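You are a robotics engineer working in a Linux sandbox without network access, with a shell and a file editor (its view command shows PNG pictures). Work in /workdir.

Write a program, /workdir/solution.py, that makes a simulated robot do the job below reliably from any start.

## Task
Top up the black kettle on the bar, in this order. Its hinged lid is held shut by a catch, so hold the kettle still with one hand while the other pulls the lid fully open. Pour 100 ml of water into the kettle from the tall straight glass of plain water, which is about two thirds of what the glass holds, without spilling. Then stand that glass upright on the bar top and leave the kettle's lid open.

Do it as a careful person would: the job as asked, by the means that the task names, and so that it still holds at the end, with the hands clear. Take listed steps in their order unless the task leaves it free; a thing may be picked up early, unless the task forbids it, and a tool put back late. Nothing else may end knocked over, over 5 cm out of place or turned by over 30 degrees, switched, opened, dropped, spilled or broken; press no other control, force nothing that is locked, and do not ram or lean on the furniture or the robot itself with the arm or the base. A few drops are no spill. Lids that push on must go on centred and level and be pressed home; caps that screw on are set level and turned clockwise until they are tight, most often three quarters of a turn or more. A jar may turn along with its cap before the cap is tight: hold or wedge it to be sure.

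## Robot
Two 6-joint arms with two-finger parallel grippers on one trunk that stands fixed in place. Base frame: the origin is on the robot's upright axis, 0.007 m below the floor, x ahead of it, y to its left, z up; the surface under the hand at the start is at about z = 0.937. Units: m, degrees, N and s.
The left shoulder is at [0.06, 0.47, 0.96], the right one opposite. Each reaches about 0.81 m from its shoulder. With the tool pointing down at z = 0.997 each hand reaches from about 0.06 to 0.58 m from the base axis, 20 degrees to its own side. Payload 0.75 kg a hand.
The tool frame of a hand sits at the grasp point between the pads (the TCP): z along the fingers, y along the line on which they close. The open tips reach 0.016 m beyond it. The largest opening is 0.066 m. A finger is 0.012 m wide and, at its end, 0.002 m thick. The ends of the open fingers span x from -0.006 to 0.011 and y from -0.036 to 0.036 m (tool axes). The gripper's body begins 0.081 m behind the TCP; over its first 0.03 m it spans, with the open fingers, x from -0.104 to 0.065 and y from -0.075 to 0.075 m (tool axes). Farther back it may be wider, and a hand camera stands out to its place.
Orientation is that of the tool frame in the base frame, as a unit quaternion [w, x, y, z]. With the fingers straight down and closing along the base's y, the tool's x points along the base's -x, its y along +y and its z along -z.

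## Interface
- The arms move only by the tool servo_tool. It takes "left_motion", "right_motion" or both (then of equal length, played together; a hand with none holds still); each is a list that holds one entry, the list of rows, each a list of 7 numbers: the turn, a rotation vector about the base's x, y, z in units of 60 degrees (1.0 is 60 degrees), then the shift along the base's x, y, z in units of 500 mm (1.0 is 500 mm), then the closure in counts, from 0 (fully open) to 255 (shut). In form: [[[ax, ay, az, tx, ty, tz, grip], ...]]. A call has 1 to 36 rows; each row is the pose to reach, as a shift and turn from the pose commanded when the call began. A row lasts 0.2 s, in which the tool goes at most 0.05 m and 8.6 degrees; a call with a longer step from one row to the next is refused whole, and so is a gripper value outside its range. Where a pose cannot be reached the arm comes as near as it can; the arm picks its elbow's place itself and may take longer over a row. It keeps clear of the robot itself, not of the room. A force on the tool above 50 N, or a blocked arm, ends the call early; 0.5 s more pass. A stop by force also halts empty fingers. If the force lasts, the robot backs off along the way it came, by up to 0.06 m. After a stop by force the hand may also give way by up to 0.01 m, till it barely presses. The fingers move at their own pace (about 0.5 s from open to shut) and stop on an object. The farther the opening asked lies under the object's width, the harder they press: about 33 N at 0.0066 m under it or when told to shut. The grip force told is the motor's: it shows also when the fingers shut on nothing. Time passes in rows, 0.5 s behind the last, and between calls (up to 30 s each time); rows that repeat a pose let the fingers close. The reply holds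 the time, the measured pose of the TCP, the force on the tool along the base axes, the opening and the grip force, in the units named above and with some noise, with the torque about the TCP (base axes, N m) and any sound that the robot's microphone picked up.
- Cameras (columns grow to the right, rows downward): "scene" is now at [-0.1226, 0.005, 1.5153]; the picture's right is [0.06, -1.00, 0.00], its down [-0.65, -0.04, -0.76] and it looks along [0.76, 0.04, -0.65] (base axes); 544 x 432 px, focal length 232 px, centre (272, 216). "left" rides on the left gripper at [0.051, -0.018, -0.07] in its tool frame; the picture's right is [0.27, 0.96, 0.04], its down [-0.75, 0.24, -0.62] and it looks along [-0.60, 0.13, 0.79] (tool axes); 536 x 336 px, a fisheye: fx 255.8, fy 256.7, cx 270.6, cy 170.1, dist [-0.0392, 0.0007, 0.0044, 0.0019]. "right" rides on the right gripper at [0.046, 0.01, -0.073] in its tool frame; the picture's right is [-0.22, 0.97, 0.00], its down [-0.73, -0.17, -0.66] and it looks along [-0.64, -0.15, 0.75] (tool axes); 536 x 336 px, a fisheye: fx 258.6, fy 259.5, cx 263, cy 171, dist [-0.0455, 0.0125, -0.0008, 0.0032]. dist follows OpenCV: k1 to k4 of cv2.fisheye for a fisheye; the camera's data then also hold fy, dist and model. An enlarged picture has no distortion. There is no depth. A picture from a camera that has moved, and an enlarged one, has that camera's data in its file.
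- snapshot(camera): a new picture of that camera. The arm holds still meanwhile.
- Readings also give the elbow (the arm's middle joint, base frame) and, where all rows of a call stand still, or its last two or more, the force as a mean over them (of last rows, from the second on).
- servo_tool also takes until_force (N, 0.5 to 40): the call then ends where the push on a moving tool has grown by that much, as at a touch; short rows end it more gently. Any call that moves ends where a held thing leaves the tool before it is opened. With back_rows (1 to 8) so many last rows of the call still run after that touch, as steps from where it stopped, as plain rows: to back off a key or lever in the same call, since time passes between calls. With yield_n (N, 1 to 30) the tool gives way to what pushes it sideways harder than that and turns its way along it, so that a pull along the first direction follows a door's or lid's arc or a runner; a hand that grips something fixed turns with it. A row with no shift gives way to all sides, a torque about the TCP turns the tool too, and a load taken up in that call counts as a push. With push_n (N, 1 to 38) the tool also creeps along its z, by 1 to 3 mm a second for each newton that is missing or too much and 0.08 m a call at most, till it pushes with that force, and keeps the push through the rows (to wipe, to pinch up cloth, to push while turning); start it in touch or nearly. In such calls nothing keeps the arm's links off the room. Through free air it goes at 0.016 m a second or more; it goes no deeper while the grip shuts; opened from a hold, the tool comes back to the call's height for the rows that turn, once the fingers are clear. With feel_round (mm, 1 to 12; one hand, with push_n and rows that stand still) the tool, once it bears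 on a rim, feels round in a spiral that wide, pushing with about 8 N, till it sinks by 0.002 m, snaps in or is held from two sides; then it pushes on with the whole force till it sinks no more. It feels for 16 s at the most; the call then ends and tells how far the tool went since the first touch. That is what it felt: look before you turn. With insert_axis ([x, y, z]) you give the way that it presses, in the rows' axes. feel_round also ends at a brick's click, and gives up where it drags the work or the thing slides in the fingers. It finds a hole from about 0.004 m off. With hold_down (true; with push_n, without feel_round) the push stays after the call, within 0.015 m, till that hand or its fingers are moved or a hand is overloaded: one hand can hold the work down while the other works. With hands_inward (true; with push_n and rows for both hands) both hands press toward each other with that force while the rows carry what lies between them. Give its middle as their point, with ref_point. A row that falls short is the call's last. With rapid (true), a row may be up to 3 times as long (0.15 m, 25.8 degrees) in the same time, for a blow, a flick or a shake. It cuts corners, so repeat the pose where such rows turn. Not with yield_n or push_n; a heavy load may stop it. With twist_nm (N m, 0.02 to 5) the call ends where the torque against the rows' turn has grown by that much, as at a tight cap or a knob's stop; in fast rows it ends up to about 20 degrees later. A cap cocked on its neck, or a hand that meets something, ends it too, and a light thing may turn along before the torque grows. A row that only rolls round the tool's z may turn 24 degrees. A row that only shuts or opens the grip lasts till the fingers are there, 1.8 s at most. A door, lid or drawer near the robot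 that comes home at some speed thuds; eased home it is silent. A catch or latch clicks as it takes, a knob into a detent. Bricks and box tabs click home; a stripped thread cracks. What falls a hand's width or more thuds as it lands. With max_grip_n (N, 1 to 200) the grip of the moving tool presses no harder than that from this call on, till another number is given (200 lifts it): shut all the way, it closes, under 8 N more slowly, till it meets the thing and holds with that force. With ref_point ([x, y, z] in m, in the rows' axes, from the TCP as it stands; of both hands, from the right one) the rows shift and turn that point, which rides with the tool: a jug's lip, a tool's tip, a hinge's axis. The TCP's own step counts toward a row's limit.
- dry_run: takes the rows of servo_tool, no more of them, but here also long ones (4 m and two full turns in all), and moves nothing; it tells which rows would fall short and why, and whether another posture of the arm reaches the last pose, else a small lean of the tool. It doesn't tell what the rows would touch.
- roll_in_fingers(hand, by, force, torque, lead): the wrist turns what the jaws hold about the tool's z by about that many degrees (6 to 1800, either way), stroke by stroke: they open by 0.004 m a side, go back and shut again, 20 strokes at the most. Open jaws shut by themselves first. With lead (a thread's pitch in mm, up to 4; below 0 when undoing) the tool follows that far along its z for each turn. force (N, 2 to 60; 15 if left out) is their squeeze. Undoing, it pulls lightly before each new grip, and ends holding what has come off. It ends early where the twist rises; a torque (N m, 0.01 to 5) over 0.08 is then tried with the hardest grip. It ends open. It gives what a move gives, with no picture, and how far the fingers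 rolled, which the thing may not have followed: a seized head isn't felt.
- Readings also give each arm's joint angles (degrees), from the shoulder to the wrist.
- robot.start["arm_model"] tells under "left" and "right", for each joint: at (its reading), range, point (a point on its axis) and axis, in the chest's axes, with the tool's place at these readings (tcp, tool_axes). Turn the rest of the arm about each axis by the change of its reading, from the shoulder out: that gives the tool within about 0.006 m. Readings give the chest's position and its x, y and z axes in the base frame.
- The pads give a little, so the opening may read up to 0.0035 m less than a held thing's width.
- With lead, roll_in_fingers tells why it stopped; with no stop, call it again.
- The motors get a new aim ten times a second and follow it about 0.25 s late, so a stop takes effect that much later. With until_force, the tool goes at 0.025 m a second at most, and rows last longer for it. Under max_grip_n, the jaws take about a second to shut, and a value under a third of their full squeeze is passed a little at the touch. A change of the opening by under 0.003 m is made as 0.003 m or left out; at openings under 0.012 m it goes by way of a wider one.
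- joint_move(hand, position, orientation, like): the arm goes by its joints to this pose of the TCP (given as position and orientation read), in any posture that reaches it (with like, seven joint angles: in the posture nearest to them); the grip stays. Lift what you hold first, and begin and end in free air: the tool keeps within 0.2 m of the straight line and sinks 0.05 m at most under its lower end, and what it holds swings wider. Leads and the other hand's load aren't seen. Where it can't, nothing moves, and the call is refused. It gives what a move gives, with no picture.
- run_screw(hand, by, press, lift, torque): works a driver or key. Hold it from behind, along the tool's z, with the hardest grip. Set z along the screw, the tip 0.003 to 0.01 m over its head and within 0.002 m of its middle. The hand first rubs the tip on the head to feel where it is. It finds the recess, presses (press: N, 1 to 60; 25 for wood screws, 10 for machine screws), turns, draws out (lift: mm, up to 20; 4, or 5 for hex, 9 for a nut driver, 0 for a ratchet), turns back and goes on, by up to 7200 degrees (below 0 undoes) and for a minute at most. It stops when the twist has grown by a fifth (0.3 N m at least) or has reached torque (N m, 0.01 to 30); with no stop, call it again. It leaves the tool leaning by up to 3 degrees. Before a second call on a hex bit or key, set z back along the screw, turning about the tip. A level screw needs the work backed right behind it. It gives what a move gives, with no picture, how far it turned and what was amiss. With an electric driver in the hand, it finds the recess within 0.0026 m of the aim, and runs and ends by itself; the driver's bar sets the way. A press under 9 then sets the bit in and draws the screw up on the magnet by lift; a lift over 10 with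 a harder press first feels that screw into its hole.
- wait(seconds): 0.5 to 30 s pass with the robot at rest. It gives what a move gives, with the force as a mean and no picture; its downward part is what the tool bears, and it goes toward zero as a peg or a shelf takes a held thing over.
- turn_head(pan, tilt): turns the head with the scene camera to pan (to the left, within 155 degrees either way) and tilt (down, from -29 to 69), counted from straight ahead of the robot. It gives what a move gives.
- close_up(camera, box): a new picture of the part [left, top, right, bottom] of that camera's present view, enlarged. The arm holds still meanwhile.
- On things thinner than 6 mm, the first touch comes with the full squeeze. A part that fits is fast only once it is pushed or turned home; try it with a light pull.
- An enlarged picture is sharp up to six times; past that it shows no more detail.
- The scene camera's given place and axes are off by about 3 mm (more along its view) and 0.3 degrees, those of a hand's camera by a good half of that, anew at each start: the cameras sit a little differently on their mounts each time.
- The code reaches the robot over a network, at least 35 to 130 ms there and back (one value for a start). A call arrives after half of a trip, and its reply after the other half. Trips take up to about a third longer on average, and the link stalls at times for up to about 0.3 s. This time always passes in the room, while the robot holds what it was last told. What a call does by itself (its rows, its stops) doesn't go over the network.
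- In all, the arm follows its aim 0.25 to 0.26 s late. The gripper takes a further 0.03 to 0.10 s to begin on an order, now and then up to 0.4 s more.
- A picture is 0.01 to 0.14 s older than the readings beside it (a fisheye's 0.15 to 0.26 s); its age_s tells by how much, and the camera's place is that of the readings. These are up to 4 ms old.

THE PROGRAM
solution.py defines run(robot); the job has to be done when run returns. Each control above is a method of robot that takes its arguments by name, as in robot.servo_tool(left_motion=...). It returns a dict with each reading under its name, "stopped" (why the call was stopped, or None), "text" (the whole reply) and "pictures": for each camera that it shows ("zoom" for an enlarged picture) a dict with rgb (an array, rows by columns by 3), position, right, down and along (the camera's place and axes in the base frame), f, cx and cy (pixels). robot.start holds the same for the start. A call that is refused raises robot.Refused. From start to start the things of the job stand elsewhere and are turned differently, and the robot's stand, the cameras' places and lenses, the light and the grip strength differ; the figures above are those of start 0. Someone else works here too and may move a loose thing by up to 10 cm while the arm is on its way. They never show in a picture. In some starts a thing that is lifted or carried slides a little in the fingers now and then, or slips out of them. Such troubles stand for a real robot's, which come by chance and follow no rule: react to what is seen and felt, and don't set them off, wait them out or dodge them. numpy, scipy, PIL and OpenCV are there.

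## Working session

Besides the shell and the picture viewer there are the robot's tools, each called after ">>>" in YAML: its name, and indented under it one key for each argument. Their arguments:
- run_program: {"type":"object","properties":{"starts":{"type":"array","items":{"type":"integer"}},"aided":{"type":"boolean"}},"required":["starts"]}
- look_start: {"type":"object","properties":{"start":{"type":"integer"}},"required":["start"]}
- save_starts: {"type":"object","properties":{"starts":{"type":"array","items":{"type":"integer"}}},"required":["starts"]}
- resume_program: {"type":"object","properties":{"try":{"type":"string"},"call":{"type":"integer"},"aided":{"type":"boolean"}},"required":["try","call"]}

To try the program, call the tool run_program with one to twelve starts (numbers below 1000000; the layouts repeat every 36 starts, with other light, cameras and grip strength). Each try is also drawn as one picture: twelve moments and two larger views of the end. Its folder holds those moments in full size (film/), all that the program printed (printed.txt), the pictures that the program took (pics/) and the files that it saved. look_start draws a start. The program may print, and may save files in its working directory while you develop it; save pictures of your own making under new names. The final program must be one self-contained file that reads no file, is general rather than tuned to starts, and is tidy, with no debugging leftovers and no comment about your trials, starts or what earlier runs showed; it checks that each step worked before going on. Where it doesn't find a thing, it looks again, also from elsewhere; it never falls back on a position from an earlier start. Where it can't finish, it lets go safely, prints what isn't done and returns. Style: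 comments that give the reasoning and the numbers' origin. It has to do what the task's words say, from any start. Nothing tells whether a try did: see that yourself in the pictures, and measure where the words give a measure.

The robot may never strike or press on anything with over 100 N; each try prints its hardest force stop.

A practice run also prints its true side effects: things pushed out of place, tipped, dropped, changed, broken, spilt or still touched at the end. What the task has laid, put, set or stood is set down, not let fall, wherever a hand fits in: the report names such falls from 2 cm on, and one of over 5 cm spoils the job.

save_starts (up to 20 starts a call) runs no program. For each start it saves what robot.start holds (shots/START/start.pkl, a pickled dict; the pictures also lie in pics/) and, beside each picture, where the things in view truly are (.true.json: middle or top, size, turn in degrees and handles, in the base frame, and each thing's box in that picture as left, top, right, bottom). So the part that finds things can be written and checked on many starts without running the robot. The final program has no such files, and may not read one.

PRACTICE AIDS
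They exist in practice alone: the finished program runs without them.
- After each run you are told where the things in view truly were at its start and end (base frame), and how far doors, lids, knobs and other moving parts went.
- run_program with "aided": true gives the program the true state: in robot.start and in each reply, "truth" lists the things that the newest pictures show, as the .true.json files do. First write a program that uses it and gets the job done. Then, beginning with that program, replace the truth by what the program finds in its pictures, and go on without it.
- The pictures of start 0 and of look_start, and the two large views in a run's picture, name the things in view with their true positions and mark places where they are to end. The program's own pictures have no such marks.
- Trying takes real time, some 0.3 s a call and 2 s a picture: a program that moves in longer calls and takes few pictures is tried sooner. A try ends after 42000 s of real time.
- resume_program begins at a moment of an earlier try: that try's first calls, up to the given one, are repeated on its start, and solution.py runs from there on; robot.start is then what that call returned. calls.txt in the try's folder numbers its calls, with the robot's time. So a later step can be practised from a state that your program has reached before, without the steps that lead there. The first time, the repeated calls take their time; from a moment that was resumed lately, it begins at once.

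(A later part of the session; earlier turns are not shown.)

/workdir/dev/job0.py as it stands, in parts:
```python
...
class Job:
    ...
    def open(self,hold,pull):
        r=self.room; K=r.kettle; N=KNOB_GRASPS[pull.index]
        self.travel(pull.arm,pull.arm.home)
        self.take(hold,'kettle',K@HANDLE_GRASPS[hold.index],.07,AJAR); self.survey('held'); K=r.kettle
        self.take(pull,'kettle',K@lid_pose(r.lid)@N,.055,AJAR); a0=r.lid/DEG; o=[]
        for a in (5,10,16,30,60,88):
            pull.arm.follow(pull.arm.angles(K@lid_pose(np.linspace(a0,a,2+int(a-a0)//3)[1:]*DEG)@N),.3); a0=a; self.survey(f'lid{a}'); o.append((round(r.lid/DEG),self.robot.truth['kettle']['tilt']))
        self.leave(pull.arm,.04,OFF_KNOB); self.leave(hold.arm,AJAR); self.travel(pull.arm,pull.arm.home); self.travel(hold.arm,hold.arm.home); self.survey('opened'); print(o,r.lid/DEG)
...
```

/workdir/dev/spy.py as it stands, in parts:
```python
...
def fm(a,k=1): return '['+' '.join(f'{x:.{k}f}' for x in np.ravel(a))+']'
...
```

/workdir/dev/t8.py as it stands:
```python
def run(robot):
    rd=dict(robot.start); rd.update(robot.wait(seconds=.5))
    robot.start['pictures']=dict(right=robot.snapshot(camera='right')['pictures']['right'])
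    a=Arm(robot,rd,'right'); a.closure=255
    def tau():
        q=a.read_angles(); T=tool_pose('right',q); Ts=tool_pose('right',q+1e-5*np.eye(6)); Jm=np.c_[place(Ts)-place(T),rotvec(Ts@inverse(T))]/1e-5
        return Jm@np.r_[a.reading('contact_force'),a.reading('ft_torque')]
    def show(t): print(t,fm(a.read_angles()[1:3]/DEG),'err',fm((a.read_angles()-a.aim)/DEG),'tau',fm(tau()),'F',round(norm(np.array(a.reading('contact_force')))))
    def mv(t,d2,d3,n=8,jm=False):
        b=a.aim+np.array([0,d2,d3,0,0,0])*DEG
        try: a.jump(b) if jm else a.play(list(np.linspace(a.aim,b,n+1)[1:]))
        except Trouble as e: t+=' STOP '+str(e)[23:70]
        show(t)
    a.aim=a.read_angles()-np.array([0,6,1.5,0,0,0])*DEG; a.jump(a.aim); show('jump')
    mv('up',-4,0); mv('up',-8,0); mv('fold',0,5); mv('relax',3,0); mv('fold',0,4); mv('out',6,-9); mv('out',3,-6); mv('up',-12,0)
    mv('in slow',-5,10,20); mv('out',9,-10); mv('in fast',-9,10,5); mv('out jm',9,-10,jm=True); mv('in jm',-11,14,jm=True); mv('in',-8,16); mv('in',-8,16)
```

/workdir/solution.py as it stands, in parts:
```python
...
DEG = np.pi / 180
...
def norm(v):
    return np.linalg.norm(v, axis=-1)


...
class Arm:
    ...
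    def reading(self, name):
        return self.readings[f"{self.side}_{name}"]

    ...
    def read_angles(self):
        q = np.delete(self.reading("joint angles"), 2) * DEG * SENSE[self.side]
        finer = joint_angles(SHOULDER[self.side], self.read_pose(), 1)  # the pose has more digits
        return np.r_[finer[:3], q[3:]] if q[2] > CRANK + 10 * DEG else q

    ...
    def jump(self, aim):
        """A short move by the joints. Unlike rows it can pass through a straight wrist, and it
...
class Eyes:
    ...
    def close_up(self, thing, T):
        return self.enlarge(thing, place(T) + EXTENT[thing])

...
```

>>> resume_program:
  try: "017_start24"
  call: 101

```text
start 24: the program ran to its end; ended at 260 s after 18 calls; force stops 2, the hardest at 50 N; side effects: kettle was pushed out of place; kettle is still touched; highball is still touched; picture: runs/018_start24/film.png
truly, at the start (base frame, m): kettle middle [0.436, -0.07, 1.033], turned 174.0 degrees; kettle lid middle [0.464, -0.073, 1.134], turned to -0.0 degrees (shut 0.0, open 82.0); tall glass middle [0.59, -0.056, 1.01], turned 146.0 degrees; right bar cupboard drawer middle [0.531, -0.4, 0.782], slid to 0.0 (shut 0.0, open 0.455)
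truly, at the end (base frame, m): kettle middle [0.404, 0.015, 1.033], turned 128.0 degrees; kettle lid middle [0.39, 0.032, 1.191], turned to 81.9 degrees (shut 0.0, open 82.0); tall glass middle [0.496, -0.11, 1.014], turned 145.0 degrees; bar top top [0.67, -0.106, 0.935], turned -92.0 degrees; kettle switch middle [0.465, 0.093, 0.957], turned to 0.0 degrees (shut 0.0, open 14.0); mixing glass middle [0.852, -0.108, 1.01], turned -150.0 degrees; top left bar cupboard drawer middle [0.556, 0.199, 0.782], slid to 0.0 (shut 0.0, open 0.455); right bar cupboard drawer middle [0.531, -0.4, 0.782], slid to 0.0 (shut 0.0, open 0.455); bar spoon middle [0.876, -0.252, 0.943], turned -177.0 degrees; julep strainer middle [0.875, -0.331, 0.946], turned -70.0 degrees
truly, parts that move: kettle lid turns from 0 (shut) to 82 (open) degrees: -0 at the start, -0 to 82 on the way, 81.9 at the end; right bar cupboard drawer slides from 0 (shut) to 455 (open) mm: 0 at the start, 0 to 0 on the way, 0 at the end; kettle switch turns from 0 (shut) to 14 (open) degrees: -0 at the start, -0 to -0 on the way, 0 at the end; top left bar cupboard drawer slides from 0 (shut) to 455 (open) mm: 0 at the start, 0 to 0 on the way, 0 at the end; gift box lid turns from 0 (shut) to 170 (open) degrees: -0 at the start, -0 to -0 on the way, -0 at the end; second left bar cupboard drawer slides from 0 (shut) to 455 (open) mm: 0 at the start, 0 to 0 on the way, 0 at the end
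jump [49.0 45.0] err [0.0 6.1 0.6 -1.0 0.1 0.4] tau [-2.5 13.0 5.6 -2.2 -2.3 0.0] F 25
up STOP stopped in row 6 (right hand): the arm was bloc [48.9 45.2] err [0.0 1.2 0.3 0.0 0.0 0.0] tau [-1.4 0.5 -1.1 0.2 -1.8 -0.0] F 11
up STOP stopped in row 7 (right hand): the force on the [48.7 45.6] err [0.0 1.2 0.3 0.0 0.0 0.0] tau [-2.4 0.2 -1.3 0.2 -1.9 0.0] F 11
fold [48.3 49.2] err [-0.2 0.8 -1.1 0.8 0.0 -0.7] tau [-5.0 -5.0 -6.9 1.4 -4.9 -0.2] F 28
relax [48.1 49.9] err [-0.1 -2.5 -0.3 1.7 -0.6 -1.7] tau [0.1 -12.3 -6.7 1.9 0.1 -0.4] F 19
fold [47.3 52.3] err [-0.2 -3.3 -2.0 2.9 -0.7 -3.7] tau [-5.7 -20.5 -17.8 4.0 -6.7 -1.1] F 47
out [51.9 44.6] err [-0.0 -4.6 -0.7 2.0 -0.3 -1.6] tau [2.6 -19.2 -8.5 2.5 3.0 -0.6] F 36
out [55.5 38.8] err [0.0 -4.1 -0.5 1.8 -0.2 -0.3] tau [4.0 -17.0 -6.2 2.2 4.6 -0.2] F 42
up STOP stopped in row 8 (right hand): the force on the [55.1 38.9] err [0.0 1.2 0.3 0.0 0.0 0.0] tau [-0.3 -0.1 -0.5 0.1 -0.8 0.0] F 4
in slow [49.8 48.1] err [-0.0 0.9 -0.5 0.8 -0.4 -1.5] tau [-4.4 -4.3 -7.0 1.3 -5.6 -0.4] F 32
out [56.0 37.9] err [-0.1 -1.9 -0.7 1.4 0.1 -0.2] tau [3.0 -11.8 -4.7 1.7 2.9 -0.2] F 26
in fast [49.9 48.2] err [-0.0 1.0 -0.5 1.1 -0.5 -2.0] tau [-5.0 -4.4 -6.9 1.4 -5.5 -0.4] F 30
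out jm [55.6 38.4] err [-0.1 -2.2 -0.2 1.0 0.1 0.1] tau [3.9 -11.6 -3.6 1.4 4.0 -0.1] F 33
in jm [47.5 51.9] err [-0.1 0.7 -0.8 0.9 -0.6 -1.7] tau [-4.3 -6.6 -8.2 1.8 -5.1 -0.4] F 29
in [38.1 67.1] err [-0.1 -0.8 -1.5 1.1 -0.2 -1.8] tau [-2.6 -11.0 -11.2 2.8 -4.2 -0.6] F 28
in [28.5 82.6] err [-0.2 -2.4 -2.0 2.1 -0.2 -2.2] tau [-4.4 -15.8 -16.7 4.1 -4.6 -0.8] F 40
```

```bash
cd /workdir && python - <<'E'
s=open('dev/t8.py').read()
a=s.index("    a.aim=a.read_angles()")
s=s[:a]+'''    show('start'); a.aim=a.read_angles()-np.array([0,3,.5,0,0,0])*DEG; a.jump(a.aim); show('jump')
    mv('elbow',0,-4); mv('elbow',0,-4); mv('elbow',0,-4)
    robot.close_up(camera='scene',box=[300,100,544,294])
    for i in range(6): mv('up',-1,0,3)
    mv('jm',-6,0,jm=True)
'''
s=s.replace("'tau',fm(tau()),'F',round(norm(np.array(a.reading('contact_force'))))","a.reading('position')[2],a.reading('contact_force'),a.reading('ft_torque')")
open('dev/t8.py','w').write(s)
E
cat src/*.py dev/spy.py dev/t8.py > solution.py
```

```text
(no output)
```

>>> resume_program:
  try: "017_start24"
  call: 100

```text
start 24: the program ran to its end; ended at 242 s after 14 calls; force stops 1, the hardest at 50 N; side effects: kettle was pushed out of place; highball is still touched; picture: runs/019_start24/film.png
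truly, at the start (base frame, m): kettle middle [0.436, -0.07, 1.033], turned 174.0 degrees; kettle lid middle [0.464, -0.073, 1.134], turned to -0.0 degrees (shut 0.0, open 82.0); tall glass middle [0.59, -0.056, 1.01], turned 146.0 degrees; right bar cupboard drawer middle [0.531, -0.4, 0.782], slid to 0.0 (shut 0.0, open 0.455)
truly, at the end (base frame, m): kettle middle [0.404, 0.015, 1.033], turned 128.0 degrees; kettle lid middle [0.39, 0.032, 1.191], turned to 81.9 degrees (shut 0.0, open 82.0); tall glass middle [0.603, -0.05, 1.077], turned 146.0 degrees; kettle switch middle [0.465, 0.093, 0.957], turned to 0.0 degrees (shut 0.0, open 14.0); mixing glass middle [0.852, -0.108, 1.01], turned -150.0 degrees; footed glass middle [0.864, 0.187, 0.993], turned -90.0 degrees; top left bar cupboard drawer middle [0.556, 0.199, 0.782], slid to 0.0 (shut 0.0, open 0.455); bar spoon middle [0.876, -0.252, 0.943], turned -177.0 degrees; julep strainer middle [0.875, -0.331, 0.946], turned -70.0 degrees
truly, parts that move: kettle lid turns from 0 (shut) to 82 (open) degrees: -0 at the start, -0 to 82 on the way, 81.9 at the end; right bar cupboard drawer slides from 0 (shut) to 455 (open) mm: 0 at the start, 0 to 0 on the way, 0 at the end; kettle switch turns from 0 (shut) to 14 (open) degrees: -0 at the start, -0 to -0 on the way, 0 at the end; top left bar cupboard drawer slides from 0 (shut) to 455 (open) mm: 0 at the start, 0 to 0 on the way, 0 at the end; gift box lid turns from 0 (shut) to 170 (open) degrees: -0 at the start, -0 to -0 on the way, -0 at the end; second left bar cupboard drawer slides from 0 (shut) to 455 (open) mm: 0 at the start, 0 to 0 on the way, 0 at the end
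start [48.6 51.8] err [0.0 0.2 0.3 0.0 0.0 0.0] 0.9928 [24.8, 13.2, -0.1] [0.14, -0.03, -0.29]
jump [48.6 51.8] err [-0.0 3.0 0.5 -0.1 0.0 0.1] 0.9928 [12.9, 7.1, -1.0] [-0.02, 0.12, 0.01]
elbow [48.9 48.4] err [0.0 3.3 1.1 -1.1 0.1 0.2] 1.0103 [-8.5, -3.9, -10.5] [0.04, -0.01, -0.04]
elbow [49.3 44.2] err [0.0 3.7 0.9 -1.1 0.3 0.4] 1.037 [-6.1, -3.5, -13.4] [0.24, -0.06, -0.32]
elbow [49.7 40.7] err [0.0 4.1 1.4 -0.7 0.1 0.0] 1.059 [11.8, 5.1, -11.3] [-0.06, -0.04, 0.1]
up [49.7 40.3] err [0.0 5.2 1.0 -0.7 0.1 0.1] 1.0612 [14.3, 6.9, -13.4] [0.19, 0.0, -0.13]
up [49.9 39.8] err [0.0 6.4 0.5 -1.2 0.2 0.7] 1.0615 [16.4, 9.5, -18.2] [0.29, -0.1, -0.35]
up [49.8 39.9] err [0.0 7.3 0.6 -0.9 0.2 0.3] 1.0617 [29.4, 14.6, -18.6] [0.25, 0.01, -0.05]
up STOP stopped in row 3 (right hand): the arm was bloc [49.8 39.7] err [0.0 1.2 0.3 0.0 0.0 0.0] 1.0625 [4.1, 2.3, 0.8] [-0.03, -0.06, -0.03]
up [49.6 40.1] err [0.0 2.0 0.7 0.0 0.0 -0.2] 1.0622 [15.1, 9.0, -0.1] [-0.02, -0.05, -0.08]
up [49.7 40.0] err [0.0 3.1 0.6 -0.2 0.1 0.1] 1.0616 [9.2, 5.5, -6.1] [0.26, -0.06, -0.33]
jm STOP stopped (right hand): the force on the tool pas [49.6 40.1] err [0.0 1.2 0.3 0.0 0.0 0.0] 1.0611 [7.9, 4.2, 1.4] [-0.03, -0.05, 0.03]
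```

```bash
cd /workdir && cat mk.sh && wc -l src/* dev/spy.py dev/trace.py && cat src/10_geometry.py src/50_arm.py
```

```text
#!/bin/sh
cd /workdir
if [ "$1" = final ]; then cat src/*.py > solution.py; else cat src/*.py dev/spy.py dev/trace.py > solution.py; fi
python -c "exec(open('solution.py').read())" && wc -l solution.py
  177 src/10_geometry.py
  217 src/20_vision.py
  100 src/30_kettle.py
   62 src/40_glass.py
  184 src/50_arm.py
  115 src/60_room.py
   73 src/65_find.py
  227 src/70_plans.py
  151 src/80_eyes.py
  240 src/90_job.py
   33 dev/spy.py
   65 dev/trace.py
 1644 total
from collections import namedtuple

import cv2
import numpy as np
from scipy import ndimage
from scipy.sparse import csr_matrix
from scipy.sparse.csgraph import dijkstra
from scipy.spatial import KDTree
from scipy.spatial.transform import Rotation

DEG = np.pi / 180
X, Y, Z = np.eye(3)


class Trouble(Exception):
    """A step did not work; the message says what was seen or felt."""


# ---------------------------------------------------------------- geometry
# A pose is a 4 x 4 matrix. All helpers take stacks of them as well.

def norm(v):
    return np.linalg.norm(v, axis=-1)


def unit(v):
    return v / np.maximum(norm(v), 1e-12)[..., None]


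def wrap(angle):
    return (angle + np.pi) % (2 * np.pi) - np.pi


def bearing(v):
    return np.arctan2(v[..., 1], v[..., 0])


def pose(axes=np.eye(3), at=np.zeros(3)):
    axes, at = np.asarray(axes), np.asarray(at)
    out = np.zeros(np.broadcast_shapes(axes.shape[:-2], at.shape[:-1]) + (4, 4))
    out[..., :3, :3], out[..., :3, 3], out[..., 3, 3] = axes, at, 1
    return out


def shift(x=0.0, y=0.0, z=0.0):
    return pose(at=np.stack(np.broadcast_arrays(x, y, z), -1))


def turn(axis, angle):
    angle = np.asarray(angle, float)[..., None, None]
    k = np.cross(np.eye(3), axis)
    return pose(np.eye(3) + np.sin(angle) * k + (1 - np.cos(angle)) * k @ k)


def twist(step):
    """The pose of six numbers: a shift and a rotation vector."""
    return pose(Rotation.from_rotvec(step[..., 3:]).as_matrix(), step[..., :3])


def rotvec(T):
    return Rotation.from_matrix(T[..., :3, :3]).as_rotvec()


def inverse(T):
    back = np.swapaxes(T[..., :3, :3], -1, -2)
    return pose(back, -(back @ T[..., :3, 3:])[..., 0])


def place(T):
    return T[..., :3, 3]


def carry(T, points):
    """Points of T's frame in the frame that T is given in."""
    points = np.asarray(points, float)
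    if points.ndim == 1:
        return T[..., :3, :3] @ points + place(T)
    return points @ np.swapaxes(T[..., :3, :3], -1, -2) + place(T)[..., None, :]


def glide(A, B, count=None):
    """Poses on the straight way from A (left out) to B, 1 cm or 3 degrees apart."""
    spin, way = rotvec(B @ inverse(A)), place(B) - place(A)
    count = count or 1 + int(max(norm(way) / 0.01, norm(spin) / (3 * DEG)))
    part = np.arange(1, count + 1)[:, None] / count
    return pose(Rotation.from_rotvec(part * spin).as_matrix() @ A[:3, :3], place(A) + part * way)


def grid(*ranges):
    return [g.ravel() for g in np.meshgrid(*ranges, indexing="ij")]


def to_segment(points, a, b):
    a, way = np.asarray(a), np.subtract(b, a)
    part = np.clip((points - a) @ way / (way @ way), 0, 1)
    return norm(points - a - part[..., None] * way)


def to_corner(a, b):
    """Signed distance to a solid from the signed distances to two faces at right angles."""
    return np.hypot(np.maximum(a, 0), np.maximum(b, 0)) + np.minimum(np.maximum(a, b), 0)


# ---------------------------------------------------------------- the arms' build
# Lengths and ranges as robot.start["arm_model"] gives them. The wrist's axes meet in a
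# point, so the joint angles of a pose follow in closed form. The left arm counts its
# first, fourth and sixth joint the other way round.
SHOULDER = {"left": np.array([0.06, 0.47, 0.96]), "right": np.array([0.06, -0.47, 0.96])}
SENSE = {"left": np.array([-1, 1, 1, -1, 1, -1]), "right": np.ones(6)}
UPPER_ARM, FOREARM, HAND, CRANK = 0.3059, 0.3000, 0.1998, 11.28 * DEG
LOWEST = np.array([-175, -104, 2, -175, -105, -175]) * DEG
HIGHEST = np.array([175, 70, 178, 175, 126, 175]) * DEG


def arm_frames(side, q):
    """Poses of the elbow and the tool at joint angles q."""
    q = np.moveaxis(np.asarray(q), -1, 0)
    elbow = shift(*SHOULDER[side]) @ turn(Z, q[0]) @ turn(Y, q[1] + CRANK) @ shift(z=UPPER_ARM)
    wrist = elbow @ turn(Y, q[2] - CRANK) @ shift(z=FOREARM)
    return elbow, wrist @ turn(Z, q[3]) @ turn(Y, q[4]) @ turn(Z, q[5]) @ shift(z=HAND)


def tool_pose(side, q):
    return arm_frames(side, q)[1]


def joint_angles(shoulder, T, bend):
    """Joint angles of tool pose T, elbow up, the wrist bent to side +1 or -1; NaN out of reach."""
    x, y, z = np.moveaxis(place(T) - HAND * T[..., :3, 2] - shoulder, -1, 0)
    cos = (x * x + y * y + z * z - UPPER_ARM ** 2 - FOREARM ** 2) / (2 * UPPER_ARM * FOREARM)
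    waist, fold = np.arctan2(y, x), np.arccos(np.where(np.abs(cos) < 1, cos, np.nan))
    lean = np.arctan2(np.hypot(x, y), z) - np.arctan2(FOREARM * np.sin(fold), UPPER_ARM + FOREARM * cos)
    # The tool's axes in the forearm's frame give the wrist's three angles.
    x, y, z = np.moveaxis(T[..., :3, :3], (-2, -1), (0, 1))
    x, y = np.cos(waist) * x + np.sin(waist) * y, np.cos(waist) * y - np.sin(waist) * x
    cos, sin = np.cos(lean + fold), np.sin(lean + fold)
    x, z = cos * x - sin * z, cos * z + sin * x
    return np.stack([waist, lean - CRANK, fold + CRANK, np.arctan2(bend * y[2], bend * x[2]),
                     bend * np.arccos(np.clip(z[2], -1, 1)), np.arctan2(bend * z[1], -bend * z[0])], -1)


def leeway(q):
    """The angle left to the nearest joint end, straight elbow or straight wrist.

    A straight wrist is as bad as an end: there a small turn of the tool swings two joints
    far round. Near a straight elbow a degree buys little reach, hence its offset.
    """
    ends = np.minimum(q - LOWEST, HIGHEST - q).min(-1)
    straight = np.minimum(q[..., 2] - CRANK - 15 * DEG, np.abs(q[..., 4]) - 8 * DEG)
    return np.nan_to_num(np.minimum(ends, straight), nan=-1.0)


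def hand_balls(gap):
    """Balls (x, y, z, radius) that cover the hand, in the tool frame, measured off pictures."""
    finger = [(0.002, 0.002, 0.012, 0.005), (0.002, 0.005, -0.002, 0.007),
              (-0.006, 0.010, -0.018, 0.008), (0.009, 0.010, -0.018, 0.008),
              (-0.011, 0.015, -0.036, 0.011), (0.013, 0.015, -0.036, 0.011),
              (-0.015, 0.017, -0.054, 0.012), (0.019, 0.017, -0.054, 0.012),
              (0.0, 0.018, -0.074, 0.018)]
    fingers = [(x, s * (gap / 2 + y), z, r) for x, y, z, r in finger for s in (1, -1)]
    rail = [(x, y, -0.091, 0.015) for x in (-0.01, 0.01) for y in np.linspace(-0.063, 0.063, 6)]
    camera = [(0.055, 0.012, -0.079, 0.016), (0.055, -0.012, -0.079, 0.016)]
    bracket = [(-0.055, 0, -0.125, 0.024), (-0.088, 0, -0.115, 0.031)]
    wrist = [(-0.01, 0, -0.12, 0.034), (0, 0, -0.16, 0.03), (0, 0, -0.2, 0.036)]
    return np.array(fingers + rail + camera + bracket + wrist)


def arm_balls(side, q, gap):
    """Centres and radii of the balls that cover hand and forearm; the fingertips come first."""
    elbow, tool = arm_frames(side, q)
    hand = hand_balls(gap)
    centres = carry(tool, hand[:, :3])
    part = np.linspace(0, 0.84, 6)[:, None]
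    forearm = place(elbow)[..., None, :] * (1 - part) + centres[..., -1:, :] * part
    return np.concatenate([centres, forearm], -2), np.r_[hand[:, 3], np.full(6, 0.04)]


# ---------------------------------------------------------------- one arm
WIDE = 0.066  # the hand's largest opening


def to_fingers(p, gap):
    """Roughly the distance to the two wedge-shaped fingers, in the tool frame."""
    x, y, z = p[..., 0] - 0.002, np.abs(p[..., 1]) - gap / 2, p[..., 2]
    return np.max([np.abs(x) - np.interp(z, [-0.08, -0.05, 0.016], [0.024, 0.03, 0.006]),
                   np.interp(z, [-0.08, 0.016], [0.009, 0]) - y,
                   y - np.interp(z, [-0.04, 0.016], [0.026, 0.002]), z - 0.016, -0.08 - z], 0)


class Arm:
    """Moves one arm along paths of true joint angles, and learns how its readings are off."""

    def __init__(self, robot, readings, side):
        self.robot, self.readings, self.side = robot, readings, side
        self.mount = inverse(self.read_pose()) @ View(robot.start["pictures"][side]).camera
        # What has to be added to the readings: six joint angles and a shift. Seen against
        # the kettle, nearly all of the "2 to 6 degrees" sits in the waist and the wrist.
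        self.offsets = np.zeros(9)
        self.doubt = np.diag(np.r_[np.array([0.9, 0.3, 0.3, 2.2, 2, 2.4]) * DEG, [0.003] * 3] ** 2)
        self.aim = self.read_angles() - np.array([0, 0.2, 0.3, 0, 0, 0]) * DEG  # sag at rest
        self.aim_known, self.closure = True, 0
        self.rest = self.angles(shift(-0.08) @ self.tool)  # out of the scene camera's way
        self.load = None  # the glass's pose in the tool frame while it is held

    def reading(self, name):
        return self.readings[f"{self.side}_{name}"]

    def read_pose(self):
        axes = Rotation.from_quat(np.roll(self.reading("orientation"), -1)).as_matrix()
        return pose(axes, self.reading("position"))

    def read_angles(self):
        q = np.delete(self.reading("joint angles"), 2) * DEG * SENSE[self.side]
        finer = joint_angles(SHOULDER[self.side], self.read_pose(), 1)  # the pose has more digits
        return np.r_[finer[:3], q[3:]] if q[2] > CRANK + 10 * DEG else q

    @property
    def gap(self):
        return self.reading("finger_gap")

    @property
    def q(self):
        return self.read_angles() + self.offsets[:6]

    @property
    def tool(self):
        return shift(*self.offsets[6:]) @ tool_pose(self.side, self.q)

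    def angles(self, T, bend=None):
        bend = np.copysign(1, self.q[4]) if bend is None else bend
        return joint_angles(SHOULDER[self.side] + self.offsets[6:], T, bend)

    def balls(self, q):
        centres, radii = arm_balls(self.side, q, self.gap)
        if self.load is not None:
            more = glass_balls(tool_pose(self.side, q) @ self.load)
            centres, radii = np.concatenate([centres, more[0]], -2), np.r_[radii, more[1]]
        return centres + self.offsets[6:], radii

    def trail(self, q, way, before):
        """How far each joint comes to rest from its aim after moving this way.

        Friction makes a dead band, widest in the shoulder, which stays 2 to 3.5 degrees
        short when it lifts, the more the farther the arm is stretched out (read off the
        joints in free air).
        """
        elbow, tool = arm_frames(self.side, q)
        reach = norm(((place(elbow) + carry(tool, -0.12 * Z)) / 2 - SHOULDER[self.side])[:2])
        rising = np.array([-0.2, 0.25, -0.25, -0.2, -0.15, -0.1]) * DEG
        falling = np.array([0.15, 1.6 + 3.8 * reach, 0.95, 0.1, 0.25, 0.1]) * DEG
        return np.where(way > 0.03 * DEG, rising, np.where(way < -0.03 * DEG, falling, before))

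    def follow(self, path, speed, rest=0):
        """Go through these joint angles, at a share of the top speed, then rest some rows."""
        path = np.reshape(path, (-1, 6))
        if np.isnan(path).any():
            raise Trouble(f"the {self.side} hand cannot reach that far")
        q, aims = self.read_angles(), [self.aim]
        for target in path[path[:, 4] != 0] - self.offsets[:6]:
            aim = target - self.trail(target, target - q, q - aims[-1])
            if aim[4] * aims[-1][4] < 0:
                self.play(aims[1:])
                self.jump(aim)
                aims = [self.aim]
            A, B = tool_pose(self.side, [aims[-1], aim])
            rows = max(norm(place(B) - place(A)) / 0.04, norm(rotvec(B @ inverse(A))) / (7.5 * DEG),
                       np.abs(aim - aims[-1]).max() / (12 * DEG))
            aims += list(np.linspace(aims[-1], aim, 2 + int(rows / speed))[1:])
            q = target
        self.play(aims[1:] + aims[-1:] * rest)

    def play(self, aims, **options):
        for first in range(0, len(aims), 36):
            part = np.array(aims[first:first + 36])
            A, B = tool_pose(self.side, self.aim), tool_pose(self.side, part)
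            rows = np.c_[rotvec(B @ inverse(A)) / (60 * DEG), (place(B) - place(A)) / 0.5,
                         np.full(len(B), self.closure)]
            motion = {f"{self.side}_motion": [rows.tolist()]}
            self.take_in(self.robot.servo_tool(**motion, **options), part[-1])

    def jump(self, aim):
        """A short move by the joints. Unlike rows it can pass through a straight wrist, and it
        is absolute, so the aim is known again after it. If it is refused, rows have to do."""
        T = tool_pose(self.side, aim)
        try:
            reply = self.robot.joint_move(
                hand=self.side, position=place(T).tolist(),
                orientation=np.roll(Rotation.from_matrix(T[:3, :3]).as_quat(), 1).tolist(),
                like=np.insert(aim * SENSE[self.side] / DEG, 2, 0).tolist())
        except self.robot.Refused:
            return
        self.aim_known = True
        self.take_in(reply, aim)

    def take_in(self, reply, aim):
        self.readings.update(reply)
        self.aim = aim
        if reply["stopped"] or "out of reach" in reply["text"]:
            self.aim = self.read_angles() - np.array([0, 1.2, 0.3, 0, 0, 0]) * DEG  # mid-band
            self.aim_known = False
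            raise Trouble(f"the {self.side} arm stopped: {reply['stopped'] or 'out of reach'}")

    def glide_through(self, poses, speed, rest=0):
        path = np.concatenate([glide(A, B) for A, B in zip(poses, poses[1:])])
        self.follow(self.angles(path), speed, rest)

    def glide_to(self, T, speed=0.5, rest=0):
        self.glide_through([self.tool, T], speed, rest)

    def wait(self, seconds):
        self.readings.update(self.robot.wait(seconds=seconds))

    def settle(self, T, within=0.0015, rounds=4):
        """Nudge the joints that are still off till the tool is at T."""
        goal = self.angles(T)
        for _ in range(rounds):
            if norm(place(T) - place(self.tool)) < within:
                break
            short, slack = goal - self.q, self.read_angles() - self.aim
            short *= np.abs(short) > np.array([0.06, 0.12, 0.15, 0.4, 0.3, 0.4]) * DEG
            # A joint that already pulls harder than the dead band says keeps that pull.
            band = self.trail(goal, short, slack)
            self.play([self.aim + short + np.where((slack - band) * short > 0, slack - band, 0)])

    def grip(self, opening, force=200):
        self.closure = round(255 * (1 - opening / WIDE))
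        self.play([self.aim] * 2, max_grip_n=force)

    def view(self, unhidden=lambda points, eye: True):
        """A picture from the hand's camera, placed by the corrected readings."""
        self.wait(0.5)  # a fisheye's picture is 0.26 s old
        picture = dict(self.robot.snapshot(camera=self.side)["pictures"][self.side])
        tool, gap = self.tool, self.gap
        picture.update(zip(("right", "down", "along", "position"), (tool @ self.mount)[:3].T))

        def past_fingers(points, eye):
            steps = np.minimum(np.arange(0.02, 0.125, 0.004)[:, None], norm(points - eye))
            rays = carry(inverse(tool), eye + steps[..., None] * unit(points - eye))
            return (to_fingers(rays, gap).min(0) > 0.003) & unhidden(points, eye)
        return View(picture, past_fingers)

    def seeming(self, T):
        """How each offset would make a thing at pose T seem to shift and turn, in its frame."""
        nudges = 1e-4 * np.eye(9)
        tools = pose(at=self.offsets[6:] + nudges[:, 6:]) @ tool_pose(self.side, self.q + nudges[:, :6])
        seen = inverse(T) @ self.tool @ inverse(tools) @ T
        return np.c_[place(seen), rotvec(seen)].T / 1e-4

    def freedom(self, T):
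        """The rows for fit() that stand for the doubt about the offsets, which drift with posture."""
        self.doubt += np.diag(np.r_[np.array([0.1, 0.1, 0.1, 0.3, 0.3, 0.3]) * DEG, [0.0025] * 3] ** 2)
        return (self.seeming(T) @ np.linalg.cholesky(self.doubt)).T

    def calibrate(self, T, seen, spread):
        """A Kalman step: a thing known to be at pose T seemed to be at `seen`."""
        H, miss = self.seeming(T), inverse(T) @ seen
        gain = self.doubt @ H.T @ np.linalg.inv(H @ self.doubt @ H.T + np.diag(spread) ** 2)
        self.offsets += gain @ np.r_[place(miss), rotvec(miss)]
        self.doubt -= gain @ H @ self.doubt
```

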